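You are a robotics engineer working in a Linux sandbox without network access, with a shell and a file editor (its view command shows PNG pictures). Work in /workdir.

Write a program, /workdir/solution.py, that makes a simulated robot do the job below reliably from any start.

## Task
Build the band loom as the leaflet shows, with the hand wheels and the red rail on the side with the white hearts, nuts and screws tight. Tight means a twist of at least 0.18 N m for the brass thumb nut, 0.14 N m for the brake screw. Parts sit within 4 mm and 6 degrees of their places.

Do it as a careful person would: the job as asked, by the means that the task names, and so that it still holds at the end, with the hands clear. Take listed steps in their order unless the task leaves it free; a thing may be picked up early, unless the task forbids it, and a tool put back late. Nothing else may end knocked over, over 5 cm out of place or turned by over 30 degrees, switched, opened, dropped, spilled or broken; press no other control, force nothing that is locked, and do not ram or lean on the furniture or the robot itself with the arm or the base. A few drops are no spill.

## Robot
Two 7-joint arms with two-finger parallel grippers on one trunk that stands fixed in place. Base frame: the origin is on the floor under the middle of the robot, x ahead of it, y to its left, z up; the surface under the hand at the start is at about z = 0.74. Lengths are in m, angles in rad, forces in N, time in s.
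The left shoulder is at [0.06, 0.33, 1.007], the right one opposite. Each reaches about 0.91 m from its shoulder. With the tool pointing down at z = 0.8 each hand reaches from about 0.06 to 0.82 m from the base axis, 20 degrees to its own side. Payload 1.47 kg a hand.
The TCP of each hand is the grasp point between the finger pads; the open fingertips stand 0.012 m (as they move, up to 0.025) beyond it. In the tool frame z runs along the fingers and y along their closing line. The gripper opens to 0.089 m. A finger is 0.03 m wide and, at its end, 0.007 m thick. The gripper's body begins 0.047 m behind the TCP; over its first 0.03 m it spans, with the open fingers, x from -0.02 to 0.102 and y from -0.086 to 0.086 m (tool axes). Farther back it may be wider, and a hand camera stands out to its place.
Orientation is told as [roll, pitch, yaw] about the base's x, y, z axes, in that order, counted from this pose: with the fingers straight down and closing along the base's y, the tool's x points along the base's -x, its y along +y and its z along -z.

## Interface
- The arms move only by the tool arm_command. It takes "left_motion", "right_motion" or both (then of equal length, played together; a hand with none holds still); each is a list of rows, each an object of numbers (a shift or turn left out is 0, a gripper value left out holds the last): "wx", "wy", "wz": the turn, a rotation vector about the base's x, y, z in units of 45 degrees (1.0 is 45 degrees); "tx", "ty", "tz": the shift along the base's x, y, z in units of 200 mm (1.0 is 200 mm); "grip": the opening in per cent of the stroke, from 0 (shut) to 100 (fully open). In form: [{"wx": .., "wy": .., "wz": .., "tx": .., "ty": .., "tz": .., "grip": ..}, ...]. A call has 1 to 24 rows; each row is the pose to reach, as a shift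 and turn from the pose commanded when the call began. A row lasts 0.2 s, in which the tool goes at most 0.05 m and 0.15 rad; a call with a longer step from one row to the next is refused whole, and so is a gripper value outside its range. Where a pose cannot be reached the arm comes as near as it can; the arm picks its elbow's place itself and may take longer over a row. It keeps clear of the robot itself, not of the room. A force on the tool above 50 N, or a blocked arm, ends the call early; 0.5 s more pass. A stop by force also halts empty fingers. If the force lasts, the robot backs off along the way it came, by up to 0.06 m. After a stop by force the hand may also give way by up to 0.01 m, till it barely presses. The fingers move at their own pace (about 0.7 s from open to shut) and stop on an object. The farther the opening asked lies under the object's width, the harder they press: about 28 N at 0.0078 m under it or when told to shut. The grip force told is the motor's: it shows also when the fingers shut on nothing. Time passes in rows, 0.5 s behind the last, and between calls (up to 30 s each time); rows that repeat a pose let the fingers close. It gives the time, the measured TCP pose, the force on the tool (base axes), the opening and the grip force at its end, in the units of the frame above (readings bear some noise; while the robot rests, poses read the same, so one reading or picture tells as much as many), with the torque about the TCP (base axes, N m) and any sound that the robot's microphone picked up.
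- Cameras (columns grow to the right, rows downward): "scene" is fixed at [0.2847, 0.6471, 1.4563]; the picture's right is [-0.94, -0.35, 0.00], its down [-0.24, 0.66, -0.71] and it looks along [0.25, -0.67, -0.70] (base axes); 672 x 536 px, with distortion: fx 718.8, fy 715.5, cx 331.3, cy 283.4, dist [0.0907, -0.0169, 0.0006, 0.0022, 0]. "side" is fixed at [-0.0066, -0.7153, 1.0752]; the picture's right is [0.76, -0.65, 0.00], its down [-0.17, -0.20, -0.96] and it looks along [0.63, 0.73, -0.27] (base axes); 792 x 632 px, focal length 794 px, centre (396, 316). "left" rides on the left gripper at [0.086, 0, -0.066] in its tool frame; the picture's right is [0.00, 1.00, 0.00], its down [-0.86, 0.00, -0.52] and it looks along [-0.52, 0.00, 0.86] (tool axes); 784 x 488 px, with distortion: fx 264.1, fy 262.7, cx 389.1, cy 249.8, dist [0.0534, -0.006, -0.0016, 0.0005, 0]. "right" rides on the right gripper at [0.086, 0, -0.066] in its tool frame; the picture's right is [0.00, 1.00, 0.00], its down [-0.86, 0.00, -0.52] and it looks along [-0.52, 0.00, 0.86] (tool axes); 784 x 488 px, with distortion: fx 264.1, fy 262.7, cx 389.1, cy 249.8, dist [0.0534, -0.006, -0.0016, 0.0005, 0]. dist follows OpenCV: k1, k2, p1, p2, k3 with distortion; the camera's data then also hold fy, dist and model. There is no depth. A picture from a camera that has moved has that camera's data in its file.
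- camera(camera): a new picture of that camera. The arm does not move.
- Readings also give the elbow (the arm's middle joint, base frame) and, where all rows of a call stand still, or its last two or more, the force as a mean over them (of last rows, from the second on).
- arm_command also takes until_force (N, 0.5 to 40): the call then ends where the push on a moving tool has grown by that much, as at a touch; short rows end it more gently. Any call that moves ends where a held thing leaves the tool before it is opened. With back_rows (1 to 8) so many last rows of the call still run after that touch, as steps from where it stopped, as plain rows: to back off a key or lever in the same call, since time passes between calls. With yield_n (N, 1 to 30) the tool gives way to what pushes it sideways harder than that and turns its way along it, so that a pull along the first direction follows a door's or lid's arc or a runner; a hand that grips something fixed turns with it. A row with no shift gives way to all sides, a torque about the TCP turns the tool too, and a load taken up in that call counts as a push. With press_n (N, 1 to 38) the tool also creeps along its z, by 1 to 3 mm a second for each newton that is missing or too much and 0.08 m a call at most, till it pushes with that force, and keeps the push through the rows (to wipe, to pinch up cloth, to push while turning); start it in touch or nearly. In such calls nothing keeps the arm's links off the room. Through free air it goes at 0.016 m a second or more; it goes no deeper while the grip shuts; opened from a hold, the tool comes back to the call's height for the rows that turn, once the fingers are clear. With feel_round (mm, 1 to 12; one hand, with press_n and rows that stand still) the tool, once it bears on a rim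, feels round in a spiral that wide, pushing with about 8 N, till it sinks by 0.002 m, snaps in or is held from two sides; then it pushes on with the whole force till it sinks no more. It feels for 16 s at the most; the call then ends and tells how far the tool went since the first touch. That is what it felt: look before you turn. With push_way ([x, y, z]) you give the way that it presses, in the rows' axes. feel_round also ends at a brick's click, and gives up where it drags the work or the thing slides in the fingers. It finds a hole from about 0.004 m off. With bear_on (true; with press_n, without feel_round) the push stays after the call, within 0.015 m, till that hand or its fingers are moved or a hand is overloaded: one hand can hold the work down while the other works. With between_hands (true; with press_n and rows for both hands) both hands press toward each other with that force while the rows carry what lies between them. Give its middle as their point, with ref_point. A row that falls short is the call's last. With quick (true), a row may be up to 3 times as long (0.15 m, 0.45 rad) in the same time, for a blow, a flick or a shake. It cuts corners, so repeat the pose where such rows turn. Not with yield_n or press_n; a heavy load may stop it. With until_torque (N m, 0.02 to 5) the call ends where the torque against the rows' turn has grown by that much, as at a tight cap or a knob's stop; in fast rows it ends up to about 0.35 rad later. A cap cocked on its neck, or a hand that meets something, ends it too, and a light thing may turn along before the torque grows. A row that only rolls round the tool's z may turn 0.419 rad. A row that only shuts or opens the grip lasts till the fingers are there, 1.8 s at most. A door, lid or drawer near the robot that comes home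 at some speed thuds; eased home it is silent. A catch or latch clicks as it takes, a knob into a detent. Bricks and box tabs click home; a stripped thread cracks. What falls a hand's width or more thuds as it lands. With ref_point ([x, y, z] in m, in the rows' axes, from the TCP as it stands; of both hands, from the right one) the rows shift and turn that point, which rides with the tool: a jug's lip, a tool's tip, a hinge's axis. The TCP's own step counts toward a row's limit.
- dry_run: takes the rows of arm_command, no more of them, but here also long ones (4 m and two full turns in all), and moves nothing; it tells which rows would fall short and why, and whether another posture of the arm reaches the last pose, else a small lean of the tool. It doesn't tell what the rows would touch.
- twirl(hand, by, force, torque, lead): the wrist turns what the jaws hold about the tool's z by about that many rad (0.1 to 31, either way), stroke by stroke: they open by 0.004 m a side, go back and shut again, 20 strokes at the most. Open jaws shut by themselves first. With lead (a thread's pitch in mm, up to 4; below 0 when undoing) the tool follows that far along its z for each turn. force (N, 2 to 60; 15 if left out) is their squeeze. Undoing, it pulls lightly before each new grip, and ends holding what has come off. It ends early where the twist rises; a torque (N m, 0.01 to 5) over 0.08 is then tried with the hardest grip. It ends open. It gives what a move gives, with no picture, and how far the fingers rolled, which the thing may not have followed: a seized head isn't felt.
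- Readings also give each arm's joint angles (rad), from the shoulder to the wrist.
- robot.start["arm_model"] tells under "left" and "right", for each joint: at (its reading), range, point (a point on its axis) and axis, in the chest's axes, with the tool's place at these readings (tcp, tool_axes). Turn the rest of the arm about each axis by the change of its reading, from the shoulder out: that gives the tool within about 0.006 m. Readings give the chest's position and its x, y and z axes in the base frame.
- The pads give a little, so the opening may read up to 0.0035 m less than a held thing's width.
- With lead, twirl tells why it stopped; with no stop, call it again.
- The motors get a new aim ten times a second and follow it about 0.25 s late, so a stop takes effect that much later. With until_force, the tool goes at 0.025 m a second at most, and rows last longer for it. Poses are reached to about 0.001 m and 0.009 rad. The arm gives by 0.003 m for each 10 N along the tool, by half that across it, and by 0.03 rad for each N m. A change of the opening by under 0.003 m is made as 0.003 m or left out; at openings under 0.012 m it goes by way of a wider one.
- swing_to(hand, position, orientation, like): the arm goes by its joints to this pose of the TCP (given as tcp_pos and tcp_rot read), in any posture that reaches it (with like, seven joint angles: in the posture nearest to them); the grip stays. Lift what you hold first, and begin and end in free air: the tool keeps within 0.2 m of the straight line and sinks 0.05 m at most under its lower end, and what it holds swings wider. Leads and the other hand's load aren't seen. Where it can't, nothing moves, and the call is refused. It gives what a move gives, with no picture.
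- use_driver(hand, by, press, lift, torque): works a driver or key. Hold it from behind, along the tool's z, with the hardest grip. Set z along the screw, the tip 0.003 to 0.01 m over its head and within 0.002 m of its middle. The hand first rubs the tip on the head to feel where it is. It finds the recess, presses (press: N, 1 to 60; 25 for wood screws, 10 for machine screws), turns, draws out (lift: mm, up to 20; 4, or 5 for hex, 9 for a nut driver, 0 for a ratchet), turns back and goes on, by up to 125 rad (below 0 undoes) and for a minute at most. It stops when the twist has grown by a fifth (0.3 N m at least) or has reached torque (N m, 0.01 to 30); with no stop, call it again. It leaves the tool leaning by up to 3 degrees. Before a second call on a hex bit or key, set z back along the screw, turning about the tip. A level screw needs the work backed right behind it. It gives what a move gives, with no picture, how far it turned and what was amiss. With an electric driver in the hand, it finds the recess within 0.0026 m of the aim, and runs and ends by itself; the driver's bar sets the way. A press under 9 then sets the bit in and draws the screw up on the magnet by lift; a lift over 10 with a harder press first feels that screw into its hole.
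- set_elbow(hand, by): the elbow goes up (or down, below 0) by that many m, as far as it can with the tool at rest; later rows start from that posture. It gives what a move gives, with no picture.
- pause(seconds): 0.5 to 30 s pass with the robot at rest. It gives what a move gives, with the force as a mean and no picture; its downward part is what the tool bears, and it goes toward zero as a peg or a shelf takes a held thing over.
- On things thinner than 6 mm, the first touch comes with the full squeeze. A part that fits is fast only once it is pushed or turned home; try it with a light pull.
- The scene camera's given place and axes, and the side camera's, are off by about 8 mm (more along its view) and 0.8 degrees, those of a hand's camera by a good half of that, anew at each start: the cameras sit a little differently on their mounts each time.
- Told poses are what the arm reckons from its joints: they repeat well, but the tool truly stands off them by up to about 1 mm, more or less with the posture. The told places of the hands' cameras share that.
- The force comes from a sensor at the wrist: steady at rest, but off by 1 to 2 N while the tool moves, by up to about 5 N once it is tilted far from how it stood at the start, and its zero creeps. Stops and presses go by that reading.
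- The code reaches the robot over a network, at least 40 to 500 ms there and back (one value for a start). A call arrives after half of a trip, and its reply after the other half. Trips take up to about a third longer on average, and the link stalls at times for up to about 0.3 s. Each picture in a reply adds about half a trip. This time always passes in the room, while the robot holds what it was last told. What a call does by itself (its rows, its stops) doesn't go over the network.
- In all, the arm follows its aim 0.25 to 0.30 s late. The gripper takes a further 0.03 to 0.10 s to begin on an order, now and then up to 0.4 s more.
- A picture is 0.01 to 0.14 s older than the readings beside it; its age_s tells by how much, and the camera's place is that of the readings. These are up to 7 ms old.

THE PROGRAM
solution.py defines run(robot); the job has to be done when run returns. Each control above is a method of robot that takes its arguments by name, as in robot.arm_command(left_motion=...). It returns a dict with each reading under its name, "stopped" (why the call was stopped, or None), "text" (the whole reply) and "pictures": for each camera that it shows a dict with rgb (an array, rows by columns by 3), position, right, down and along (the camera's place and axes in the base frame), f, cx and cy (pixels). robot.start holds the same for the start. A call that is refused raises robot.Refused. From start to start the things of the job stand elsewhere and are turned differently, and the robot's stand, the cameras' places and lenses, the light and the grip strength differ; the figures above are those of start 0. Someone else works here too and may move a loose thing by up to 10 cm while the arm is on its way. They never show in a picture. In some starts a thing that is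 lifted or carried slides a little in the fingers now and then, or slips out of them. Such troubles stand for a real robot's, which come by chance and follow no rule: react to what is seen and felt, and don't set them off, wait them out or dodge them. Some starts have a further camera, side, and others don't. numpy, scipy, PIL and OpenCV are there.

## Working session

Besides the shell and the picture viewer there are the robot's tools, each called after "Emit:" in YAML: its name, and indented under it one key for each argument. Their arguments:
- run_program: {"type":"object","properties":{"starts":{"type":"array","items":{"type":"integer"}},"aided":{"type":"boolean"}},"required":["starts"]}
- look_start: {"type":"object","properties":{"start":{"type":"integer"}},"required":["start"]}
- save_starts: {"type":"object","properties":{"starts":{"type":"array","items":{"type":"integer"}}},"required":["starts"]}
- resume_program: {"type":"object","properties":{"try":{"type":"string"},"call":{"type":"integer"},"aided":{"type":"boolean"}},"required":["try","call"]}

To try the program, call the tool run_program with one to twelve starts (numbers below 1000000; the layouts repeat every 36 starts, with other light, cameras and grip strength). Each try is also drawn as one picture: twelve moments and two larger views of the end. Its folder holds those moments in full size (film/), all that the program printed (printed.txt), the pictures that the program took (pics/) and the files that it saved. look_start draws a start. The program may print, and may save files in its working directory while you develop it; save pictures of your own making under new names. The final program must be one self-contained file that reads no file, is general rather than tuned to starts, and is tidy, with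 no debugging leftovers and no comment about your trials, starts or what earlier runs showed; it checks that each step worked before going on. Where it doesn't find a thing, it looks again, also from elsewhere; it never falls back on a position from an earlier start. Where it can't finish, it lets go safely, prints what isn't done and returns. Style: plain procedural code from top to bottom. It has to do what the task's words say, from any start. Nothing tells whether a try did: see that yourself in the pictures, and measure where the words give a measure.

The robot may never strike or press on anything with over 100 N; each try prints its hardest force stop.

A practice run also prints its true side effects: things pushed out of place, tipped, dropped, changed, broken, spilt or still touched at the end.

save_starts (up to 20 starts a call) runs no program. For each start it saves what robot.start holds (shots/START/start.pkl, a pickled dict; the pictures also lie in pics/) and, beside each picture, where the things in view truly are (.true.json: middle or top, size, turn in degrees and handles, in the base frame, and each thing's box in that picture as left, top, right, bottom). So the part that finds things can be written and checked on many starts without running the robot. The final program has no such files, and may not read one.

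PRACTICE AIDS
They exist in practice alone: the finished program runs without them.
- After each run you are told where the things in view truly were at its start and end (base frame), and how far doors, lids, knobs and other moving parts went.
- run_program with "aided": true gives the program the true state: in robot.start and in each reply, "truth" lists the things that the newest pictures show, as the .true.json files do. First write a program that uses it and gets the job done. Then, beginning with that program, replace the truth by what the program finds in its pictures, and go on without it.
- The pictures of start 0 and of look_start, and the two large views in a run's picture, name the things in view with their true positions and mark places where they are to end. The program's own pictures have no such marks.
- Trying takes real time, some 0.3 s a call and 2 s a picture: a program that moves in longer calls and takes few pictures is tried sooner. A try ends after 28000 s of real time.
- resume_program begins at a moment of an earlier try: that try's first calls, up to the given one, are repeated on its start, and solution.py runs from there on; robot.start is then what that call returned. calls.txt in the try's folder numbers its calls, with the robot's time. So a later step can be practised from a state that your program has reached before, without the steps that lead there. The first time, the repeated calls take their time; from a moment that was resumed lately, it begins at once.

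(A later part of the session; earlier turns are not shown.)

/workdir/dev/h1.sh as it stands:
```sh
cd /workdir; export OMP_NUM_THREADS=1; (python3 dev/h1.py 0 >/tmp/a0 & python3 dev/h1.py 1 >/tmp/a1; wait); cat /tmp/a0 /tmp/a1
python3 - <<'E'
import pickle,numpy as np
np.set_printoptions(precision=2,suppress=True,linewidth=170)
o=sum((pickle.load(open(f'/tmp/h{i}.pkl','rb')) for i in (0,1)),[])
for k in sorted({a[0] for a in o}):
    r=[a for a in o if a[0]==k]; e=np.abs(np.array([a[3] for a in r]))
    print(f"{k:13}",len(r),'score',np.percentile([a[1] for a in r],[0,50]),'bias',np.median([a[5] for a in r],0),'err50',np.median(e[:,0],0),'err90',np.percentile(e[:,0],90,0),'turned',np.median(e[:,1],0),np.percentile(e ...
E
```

```bash
cd /workdir; time bash dev/h1.sh 2>&1 | cut -c1-200
```

```text
36 33 notched post score 0.76 step [-1.8  0.6 -4.3  0.3  2.7  0.2] true [-1.4  0.3 -3.5]
36 71 red rail score 0.63 step [ -1.   -0.9   1.1 -18.   -0.1  -0.8] true [-0.8 -0.7  1.1]
36 77 washer score 0.69 step [ -0.5  -0.2   1.4 -34.1   0.1  -0. ] true [-0.8 -0.1 -0. ]
36 80 washer score 0.69 step [ 0.7 -0.   0.8 33.5  0.1  0.1] true [-0.1 -1.1  0.7]
36 83 nut score 0.71 step [  0.4  -0.2   1.1  26.6 -46.1   0. ] true [ 0.  -0.8  0.7]
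36 109 nut score 0.75 step [  0.1  -0.6   1.8 -52.5 -52.3   0. ] true [-0.4 -0.   0.5]
36 137 screw score 0.73 step [-0.9  0.2  1.4 -2.   0.2 -0. ] true [ -48.9 -199.9 -103.6]
36 157 screw score 0.63 step [-0.3 -0.2  1.7 13.8 13.5  0.1] true [ -49.8 -200.2 -103.1]
36 248 screw score 0.63 step [-0.4 -0.2  1.3 13.4 13.1  0. ] true [ -49.4 -200.2 -103.3]
36 262 screw score 0.67 step [-0.8 -0.2  2.3  0.1 -0.2 -0. ] true [-0.6 -0.3  1.6]
38 25 notched post score 0.68 step [-0.6 -0.7  0.8  2.6 -1.4  0.3] true [-0.5 -1.5  1.2]
38 40 notched post score 0.57 step [-0.7 -1.1  0.2 -0.6 -3.4  0.7] true [ 0.9 -0.5  1.4]
38 46 notched post score 0.78 step [-0.7  2.7  1.8 63.9 -0.8 -0.4] true [-0.6 -0.5  0.2]
38 49 notched post score 0.68 step [ -0.9   0.3   0.9 -31.1  -1.5  -0. ] true [0.8 0.6 0.2]
38 71 notched post score 0.63 step [-0.9 -0.3 -0.1 40.   0.1  0.4] true [-0.2  0.2  0.3]
38 74 notched post score 0.68 step [-0.1 -1.1 -1.6  1.2 52.6  0. ] true [ 0.8 -0.5 -1.8]
38 87 notched post score 0.55 step [-0.9 -1.3 -3.9  0.9  9.7 -0.3] true [-0.3 -0.6 -4. ]
38 99 grooved post score 0.75 step [-1.5 -0.9  0.2  0.3 -3.7 -0.6] true [-1.  -0.7  0. ]
38 102 grooved post score 0.74 step [-0.1 -0.9 -1.1  4.  -8.   0.2] true [ 1.3  0.3 -0.9]
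38 142 grooved post score 0.68 step [-0.9 -1.  -0.1  3.7 12.8  1.2] true [-1.  -0.9 -0.1]
41 39 notched post score 0.7 step [-0.9 -1.2  1.4 22.8 -2.   0.1] true [-0.8 -0.8  0.7]
41 42 notched post score 0.69 step [-1.9 -0.1  0.6 -1.3 -9.5  0.6] true [-1.  -0.1  0.4]
41 90 notched post score 0.69 step [  0.1  -0.2  -2.1   6.2 -11.6   1.8] true [ 1.6  1.1 -2.1]
48 34 notched post score 0.54 step [ -0.2  -0.9   0.8   1.6 -19.5   0.6] true [ 0.2 -0.3  1.9]
48 37 notched post score 0.82 step [  0.4  -0.3  -4.8 -44.9  -0.1   0.3] true [ 0.2 -0.1 -2.4]
48 48 notched post score 0.48 step [ 0.  -0.4  0.   1.5 -0.6  0.3] true [1.  0.4 1. ]
48 78 notched post score 0.65 step [ -0.6  -1.3  -4.2 -43.5  40.7  -0.2] true [-0.8 -0.8 -0.5]
55 25 notched post score 0.54 step [ -0.4  -0.8   0.7   1.4 -17.2   0.6] true [ 0.4 -0.7  0.2]
55 31 notched post score 0.53 step [ 0.1 -1.   2.4  1.1  0.1  0. ] true [ 0.9 -1.6  2.2]
55 34 notched post score 0.69 step [-0.5 -1.3  1.1  1.9 -3.2  0.7] true [ 0.6 -1.9  2.1]
66 37 notched post score 0.68 step [ 0.  -0.4 -1.2  1.3 -4.1 -0.1] true [ 0.7 -0.6 -0.1]
66 58 red rail score 0.7 step [-0.   0.1  1.2 -4.4 -0.  -0.6] true [ 0.8 -0.6  0.7]
66 61 blue rail score 0.74 step [ -0.7  -0.3   1.9 -14.9  -0.1   1.4] true [-0.  -1.2  1.4]
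66 64 washer score 0.77 step [ -0.5  -0.1   2.4 -38.9   0.1  -0.1] true [-0.4  0.5  1.6]
66 71 washer score 0.66 step [ -0.5  -0.4   3.4 -87.1  -0.3  -0.5] true [0.4 1.5 0.6]
66 82 nut score 0.69 step [-0.3  0.3  0.6 12.5 21.6  0.1] true [-0.1  0.3  0.5]
66 99 nut score 0.67 step [  0.3  -0.    1.3  54.6 -55.2   0.1] true [0.9 0.1 0.9]
66 226 screw score 0.53 step [-0.7 -0.4 -0.4 47.3 -0.  -0.2] true [-0.4 -2.2 -0.7]
66 245 screw score 0.72 step [ -0.2   0.6   0.5  -0.1 -20.4   0.3] true [-84.3 106.9  63.2]
66 248 screw score 0.56 step [  0.6  -0.8   1.3 -18.4   0.2  -0. ] true [  -4.3 -216.7  -32.9]
37 25 notched post score 0.58 step [-0.2 -0.9  0.9  5.3 -1.3  0.7] true [-0.  -0.2  0.4]
37 34 notched post score 0.7 step [-1.  -1.4  0.5  5.  -0.3 -0.1] true [-1.  -1.   0.4]
37 40 grooved post score 0.5 step [-1.2 -0.7  1.   5.2  6.1  1.4] true [-1.6  0.   0.2]
37 43 grooved post score 0.67 step [ 0.1 -1.   0.8 -0.5 10.1 -0.2] true [ 0.1 -1.   0.3]
37 55 red rail score 0.83 step [-1.  -0.1  0.8  0.8 -0.2 -0.7] true [-0.6  0.6 -0. ]
37 58 blue rail score 0.78 step [  0.3  -0.8   0.7 -23.2   0.1   1.7] true [-0.3 -0.3  0.5]
37 61 washer score 0.47 step [-0.5  0.1  0.1 -0.   0.2  0. ] true [-0.6 -0.3  0.9]
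37 64 washer score 0.68 step [ 0.2  0.4  2.  69.3  0.3  0.3] true [ 0.3 -0.5  0.9]
37 67 nut score 0.76 step [ -0.9  -0.5   0.8 -26.7  46.6  -0.2] true [-0.2 -0.5  0.6]
39 114 notched post score 0.75 step [ -0.7   0.5  -5.2   0.4 -18.    0.4] true [-0.   1.  -4.3]
39 132 notched post score 0.58 step [0.8 0.4 1.1 6.3 0.6 2.3] true [ 0.2 -0.4  0.3]
39 135 notched post score 0.74 step [   0.7   -1.6   -3.4 -191.3    2.4    0.1] true [-0.7 -4.  -5.1]
39 148 grooved post score 0.79 step [ 0.5  0.5  1.5 -2.8  1.9  1. ] true [-0.1  0.   0.7]
39 160 cloth beam score 0.64 step [-0.1  0.1  1.3 -0.2 -3.6  3.6] true [-2.3  0.2  0.8]
39 166 blue rail score 0.69 step [ -0.6   0.2   1.3 -40.1   1.6   3. ] true [-0.1  0.3 -0.2]
39 169 washer score 0.74 step [  0.5   0.2   2.1 -39.2  -0.   -0.2] true [0.4 0.7 1.2]
39 172 washer score 0.63 step [  0.1  -0.6   3.4 -70.   -0.   -0.4] true [0.2 1.2 1.2]
39 175 nut score 0.69 step [-0.6  0.8  0.9 26.6 46.9  0. ] true [-0.4  1.4  0.7]
39 203 nut score 0.71 step [-0.3  0.7  0.6 29.  50.7 -0.3] true [0.2 1.  1.1]
45 25 notched post score 0.75 step [-1.4 -0.1  0.1 -0.6 -9.8 -0. ] true [-1.2  0.   0.6]
45 54 grooved post score 0.76 step [ -0.5  -0.6  -2.    0.3 -13.6  -0.5] true [ 0.1 -0.9 -2.2]
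45 79 washer score 0.67 step [  0.5  -0.4   2.2 -75.    0.2   0.3] true [-0.3  0.7  0.4]
45 82 washer score 0.74 step [  0.4  -0.1   1.5 -40.6  -0.    0. ] true [-0.3 -0.4  1.1]
45 85 nut score 0.73 step [ -0.4   0.1   2.   26.5 -45.8  -0.1] true [-0.9 -0.1  1. ]
45 123 nut score 0.69 step [  0.    0.    2.2 -29.4 -51.2  -0.1] true [-0.8  0.6  1. ]
45 136 nut score 0.73 step [ -1.   -0.    1.  -82.3 141.3   0.5] true [-0.4 -0.2  1.5]
52 78 notched post score 0.61 step [ -1.    0.1  -6.  -34.8   1.3  -0.2] true [-0.4  0.6 -3.9]
52 111 notched post score 0.6 step [-1.   0.6 -0.8 -0.2  0.7 -1.3] true [-0.3  0.3 -0.2]
57 28 notched post score 0.76 step [  0.5   0.1  -0.2 -35.5  -1.    0.5] true [ 1.1 -0.4  1.3]
57 43 notched post score 0.7 step [ -0.7   0.6   0.3  -0.5 -15.8   0. ] true [0.6 0.8 0.5]
blue rail     5 score [0.69 0.78] bias [ 0.02  0.34 -0.69] err50 [0.11 0.1  0.32] err90 [0.63 1.09 1.14] turned [0.19 0.64 0.3 ] [1.06 1.04 0.58] s 0.4
cloth beam    5 score [0.59 0.64] bias [ 0.09 -0.05 -0.37] err50 [0.04 0.29 0.26] err90 [0.66 0.59 0.91] turned [0.09 0.27 0.11] [1.   0.48 0.82] s 0.4
grooved post  22 score [0.5  0.74] bias [-0.12 -0.01 -0.12] err50 [0.21 0.14 0.29] err90 [0.83 0.58 0.82] turned [0.28 0.22 0.28] [2.37 1.38 1.21] s 0.3
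notched post  65 score [0.48 0.68] bias [-0.06  0.14 -0.06] err50 [0.31 0.38 0.35] err90 [1.08 1.28 1.94] turned [0.5  0.32 0.34] [3.13 1.41 4.19] s 0.3
nut           11 score [0.56 0.71] bias [-0.31 -0.03 -1.01] err50 [0.43 0.4  0.87] err90 [0.98 0.78 1.31] turned [0.99 0.7  0.77] [2.14 1.51 6.37] s 0.4
red rail      5 score [0.58 0.7 ] bias [ 0.07 -0.03 -0.82] err50 [0.08 0.2  0.3 ] err90 [0.2 0.6 1.3] turned [0.22 0.53 0.33] [1.35 1.11 0.94] s 0.4
screw         8 score [0.53 0.63] bias [ 0.04  0.56 -1.18] err50 [0.31 0.26 0.52] err90 [4.19 1.45 8.75] turned [1.06 0.42 1.38] [ 4.83  2.54 10.17] s 0.4
warp beam     5 score [0.65 0.72] bias [-0.14 -0.11 -0.27] err50 [0.09 0.31 0.38] err90 [0.28 0.53 0.48] turned [0.32 0.46 0.38] [ 5.83  7.14 15.35] s 0.5
washer        10 score [0.47 0.69] bias [ 0.13  0.31 -2.06] err50 [0.24 0.32 0.51] err90 [0.77 0.74 0.71] turned [0.56 0.53 0.98] [1.29 1.21 1.23] s 0.4
real	1m20.467s
user	2m28.305s
sys	0m1.550s
```

```bash
cd /workdir; grep -n -B3 -A3 "\] left 12.3\|\] left 13.6\|\] left 2.5$" runs/012_start48/log.txt runs/012_start52/log.txt runs/012_start66/log.txt | cut -c18-260 | head -50; grep -h -A1 twirl runs/012_start36/log.txt | head -12 | cut -c1-330; cat dev/ev.py
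```

```text
log.txt-114-[ 546  220] ref 0.9 [-0.6 -0.   0.  -0.4  0.3  0.6]
log.txt-115-[ 547  222] #86 arm_c l n=2  p=[579.0, -80.7, 839.8] r=[0, -1, 180] F=[-0.2, 0.1, -0.3] gap=32.0 q357=[0.1, -0.1, 0.7] 
log.txt-116-[ 549  224] #87 arm_c l n=12 {'until_force': 4} p=[578.6, -80.6, 832.2] r=[0, -1, 180] F=[-0.2, 0.0, -0.4] gap=32.0 q357=[0.1, -0.1, 0.7] stopped in row 6 (left hand): touch
log.txt:117:[ 549  224] left 12.3
log.txt-118-[ 588  242] #88 arm_c l n=3 {'press_n': 10, 'feel_round': 3} p=[576.4, -79.3, 816.7] r=[1, -1, 178] F=[-4.4, -7.6, 6.6] gap=32.0 q357=[0.1, -0.0, 0.7] 
log.txt-119-[ 588  242]      ['the left tool went since the first touch: [-0.0022, 0.0012, -0.0013]']
log.txt-120-[ 588  242] felt [ -2.9   1.1  -3.2 -21.5   4.7 -29.5]

log.txt-131-[ 624  238] ref 0.91 [-0.1 -0.8  0.1 -1.3  0.8  0.6]
log.txt-132-[ 627  241] #87 arm_c l n=2  p=[677.7, 40.0, 824.8] r=[0, 0, -180] F=[-0.1, 0.2, -0.2] gap=32.0 q357=[-0.1, 0.1, 0.4] 
log.txt-133-[ 630  243] #88 arm_c l n=13 {'until_force': 4} p=[677.9, 39.7, 817.4] r=[0, 0, -180] F=[0.1, -0.2, 0.3] gap=32.0 q357=[-0.1, 0.1, 0.4] stopped in row 6 (left hand): touch
log.txt:134:[ 630  243] left 13.6
log.txt-135-[ 696  262] #89 arm_c l n=3 {'press_n': 10, 'feel_round': 3} p=[673.7, 43.3, 803.4] r=[1, 0, -179] F=[3.0, 0.0, 6.7] gap=32.0 q357=[-0.1, 0.1, 0.4] 
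log.txt-136-[ 696  262]      ['the left tool went since the first touch: [-0.0042, 0.0038, -0.0002]']
log.txt-137-[ 696  262] felt [-4.2  3.8 -0.4 -6.8 -4.6 17.9]

log.txt-370-[1131  563] ref 0.83 [ 0.3 -0.  -0.  -0.2 -0.4 -0.3]
log.txt-371-[1132  564] #256 arm_c l n=2  p=[526.3, 79.0, 890.5] r=[0, -1, 90] F=[0.5, -0.3, -0.3] gap=24.0 q357=[-0.9, 0.4, -1.3] 
log.txt-372-[1141  568] #257 arm_c l n=17 {'until_force': 4} p=[526.5, 79.3, 863.5] r=[0, -1, 90] F=[0.4, 0.0, -0.2] gap=24.0 q357=[-0.8, 0.4, -1.4] stopped in row 16 (left hand): touch
log.txt:373:[1141  568] left 2.5
log.txt-374-[1175  576] #258 arm_c l n=3 {'press_n': 10, 'feel_round': 3} p=[526.4, 81.1, 857.6] r=[0, -1, 90] F=[0.2, -0.1, 0.1] gap=24.0 q357=[-0.8, 0.4, -1.4] stopped in row 3 (left hand): it sank and bears again, or is held from two sides;
log.txt-375-[1175  576]      ['the left tool went since the first touch: [-0.0002, 0.0018, -0.006]']
log.txt-376-[1175  576] felt [ 0.4  1.8 -3.4  3.8  6.8 -5.4]
[1557  845] #377 twirl r n=0 {'by': 16, 'lead': 1.0, 'torque': 0.26} p=[577.4, -19.7, 876.5] r=[1, -1, 163] F=[-0.1, -0.3, -0.3] gap=39.6 q357=[0.1, -0.1, 0.9] 
[1557  845]      ['fingers rolled: 16.005', 'strokes: 7']
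[1697  906] #378 twirl r n=0 {'by': 16, 'lead': 1.0, 'torque': 0.26} p=[578.6, -20.0, 874.1] r=[2, -1, 146] F=[0.1, -0.2, -0.4] gap=38.8 q357=[0.0, -0.0, 1.1] 
[1697  906]      ['fingers rolled: 16.005', 'strokes: 7']
--
[1853  971] #380 twirl r n=0 {'by': 16, 'lead': 1.0, 'torque': 0.26} p=[578.7, -19.6, 875.2] r=[0, -1, -139] F=[0.0, 0.0, -0.2] gap=38.4 q357=[0.2, -0.1, -0.1] the twist at the wrist rose to the torque asked for
[1853  971]      ['fingers rolled: 7.802', 'strokes: 9']
--
[2151 1211] #461 twirl r n=0 {'by': 16, 'lead': 1.0, 'torque': 0.26} p=[442.2, -20.0, 877.0] r=[0, 1, 164] F=[-0.4, -0.1, -0.3] gap=39.6 q357=[0.3, -0.1, 1.0] 
[2151 1211]      ['fingers rolled: 16.005', 'strokes: 7']
[2269 1272] #462 twirl r n=0 {'by': 16, 'lead': 1.0, 'torque': 0.26} p=[441.6, -19.2, 875.0] r=[-1, 1, 147] F=[0.0, -0.3, -0.2] gap=40.4 q357=[0.2, -0.1, 1.3] 
[2269 1272]      ['fingers rolled: 16.005', 'strokes: 7']
from lib import *
import lib
offline()
lib.look_closer=lambda p,c,d:print('   closer',(p*1000).round()) or []
def se(things,views,first=0): lib.seek(things,views,on_base(60,0),(.31,.47))
lib.seek_everywhere=se
def compare(s,things,tag=''):
    T=true_list(s); out=[]; lo={}
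    for t in things:
        if t['pose'] is None: out.append('MISSING '+t['kind']); continue
        lo[t['kind']]=min(lo.get(t['kind'],1),t.get('merit',1))
        c=[q for q in T if q['kind']==t['kind']]
        if not c:
            if t['kind'] in('cradle','screw block','heddle stand'):
                rel=apply(inverse(every('base')[0]['pose']),t['pose'][:3,3])*1000
                if min(length(rel-e) for e in([10,-225,-4],[10,-295,-4],[-100,-385,-10],[50,-385,-13]))>3 or t['pose'][2,2]<.999: out.append(f"{t['kind']} {rel.round()} {desc(t['pose'])}")
            continue
        p=apply(t['pose'],[0,0,-.0078 if 'beam' in t['kind'] else 0]); q=min(c,key=lambda q:length(p-q['centre'])); d=length(p-q['centre'])*1000
        tilt=np.degrees(np.arccos(np.clip(t['pose'][2,2],-1,1)))
        if t['kind'] in('washer','grooved post'): tilt=min(tilt,180-tilt)
        yaw=np.degrees(np.arctan2(t['pose'][1,0],t['pose'][0,0])); dy=0
        if q['tilt']<10 and not S['models'][t['kind']]['round']:
            if t['kind']=='grooved post': dy=(np.degrees(np.arctan2(-t['pose'][0,1],t['pose'][1,1]))-q['yaw']+180)%360-180
            else: dy=(yaw-q['yaw']+90)%180-90
        if t['kind']=='screw' and d>15: out.append(f"screw2 {desc(t['pose'])} m{t['merit']:.2f}"); continue
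        if d>3 or abs(tilt-q['tilt'])>4 or abs(dy)>3: out.append(f"{t['kind']} d{d:.1f} tilt {tilt:.0f}/{q['tilt']} dy{dy:.0f} m{t['merit']:.2f} at {q['centre']}")
    print(s,tag,' '.join(f"{k[:4]}{v*100:.0f}" for k,v in lo.items() if k not in('mat','base','leaflet')),*['\n     '+o for o in out],flush=True)
if __name__=='__main__':
  for run in [SURV[int(a)] for a in sys.argv[1:]]:
    d=load(run); s=int(run.split('start')[1]); S['things']=S['things'][:2]; V=[rview(r) for r in d['rec']]
    t0=time.time(); find_parts(V); import resource; compare(s,S["things"],f"{time.time()-t0:.0f}s {resource.getrusage(0).ru_maxrss>>10}MB")
    pickle.dump([{k:v for k,v in t.items() if k!='views'} for t in S['things']],open(f'/workdir/runs/{run}/found.pkl','wb'))
```

```bash
cd /workdir; python3 - <<'E'
import re,glob
for f in sorted(glob.glob('runs/012*/log.txt')):
    L=open(f).read().split('\n')
    for i,l in enumerate(L):
        m=re.search(r'\] left (\S+)$',l)
        if m and 'until_force' in L[i-1] and 'until' not in L[i-2] and 'felt' not in L[i-2]:
            F=re.search(r'F=(\[.*?\])',L[i-1])[1]
            w=re.search(r'touch: (\[.*?\])',L[i+2]) if i+2<len(L) else None
            if f.split('start')[1][:2] in('36','38','66','45') and (w or float(m[1])<1 and i%5==0): print(m[1],F,w and w[1],end=' | ')
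E
grep -h -m1 -o "stopped in row 6 (left hand).*" runs/012_start48/calls.txt | head -2; sed -n 86,88p runs/012_start48/calls.txt | cut -c1-400
```

```text
15.2 [-0.1, 0.2, -0.2] [-0.0004, -0.0016, -0.0163] | -1.1 [-0.3, -0.4, -0.1] None | -0.3 [0.2, -0.1, 0.1] None | 15.2 [0.1, 0.0, -0.2] [-0.001, -0.0021, -0.016] | -0.2 [-0.6, 0.2, 0.7] None | 21.9 [-0.2, -0.2, -0.2] [-0.0004, -0.0007, -0.024] | 4.3 [0.0, 0.0, -0.3] [-0.0053, -0.003, -0.01] | -1.2 [-0.4, 0.2, 0.4] None | 12.2 [0.2, 0.3, 0.3] [0.0, 0.0001, -0.0103] | 7.9 [0.5, -0.7, 0.3] [-0.0006, 0.0014, -0.0008] | 18.5 [0.2, -0.7, 0.0] [0.0, 0.003, 0.0001] | 7.6 [0.5, 1.2, -0.8] [-0.0019, 0.0009, -0.0007] | -1.0 [0.0, 0.7, 1.3] None | 15.2 [0.4, 0.0, 0.0] [0.0001, 0.0024, -0.0161] | 14.8 [0.3, 1.3, 1.2] [-0.0026, -0.0007, -0.0002] | 19.0 [0.4, 1.2, 0.8] [-0.0033, 0.0, -0.0005] | 15.0 [0.2, 0.8, 1.5] [-0.002, 0.0007, -0.0162] | 0.6 [0.1, -0.1, 0.5] None | 13.3 [-0.6, 0.8, 1.5] [-0.0016, 0.0001, -0.0157] | -0.5 [0.2, 1.0, 1.4] None | 83.2 [0.5, 1.0, 0.4] [-0.0098, -0.001, -0.0003] | 83.2 [-0.7, -0.7, 0.1] [-0.0021, 0.0001, -0.0686] | 102.6 [-0.8, -0.2, 0.0] [-0.0005, -0.0016, -0.0603] | 83.0 [-0.7, -0.8, 0.7] [-0.002, -0.0004, -0.0689] | 13.8 [0.4, 0.1, -0.1] [0.0004, 0.0, -0.0145] | 14.2 [0.8, -0.6, 0.1] [-0.0002, -0.0008, -0.013] | -1.0 [0.8, -1.1, 0.1] None | 2.3 [0.6, -0.7, -0.4] [-0.0025, 0.0003, -0.0005] | 5.2 [-0.3, -0.5, -0.4] [-0.004, -0.002, -0.0114] | 12.4 [0.8, -0.9, -0.4] [-0.0025, 0.0076, -0.0014] | 11.5 [0.9, -1.2, -0.4] [0.0021, -0.001, -0.0003] | 11.8 [1.0, -1.0, -0.1] [0.0018, -0.001, -0.0002] | 13.7 [-0.7, -0.5, 0.6] [-0.0009, -0.0033, -0.0016] | 11.6 [-0.5, -0.7, 0.1] [-0.0005, -0.0008, -0.0003] | 8.6 [-0.6, -0.5, -0.1] [-0.0017, -0.0016, 0.0] | 13.9 [0.3, -0.1, -0.1] [-0.0023, 0.0007, -0.0017] | -0.3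 [0.0, -0.3, 0.6] None | 15.1 [0.1, -0.3, 0.0] [0.0008, 0.0002, -0.0154] | 2.5 [0.4, 0.0, -0.2] [-0.0002, 0.0018, -0.006] | 6.1 [0.6, 0.1, -0.6] [-0.0035, 0.0027, -0.0109] | 6.1 [0.3, -0.2, -0.3] [-0.0025, -0.0024, -0.0094] | 13.7 [1.1, -1.2, -0.2] [0.0002, 0.0009, -0.0016] | 11.0 [0.0, 0.5, -0.1] [0.0017, -0.0081, -0.0123] | 86 221.6 s arm_command
87 223.5 s arm_command
88 241.6 s arm_command
```

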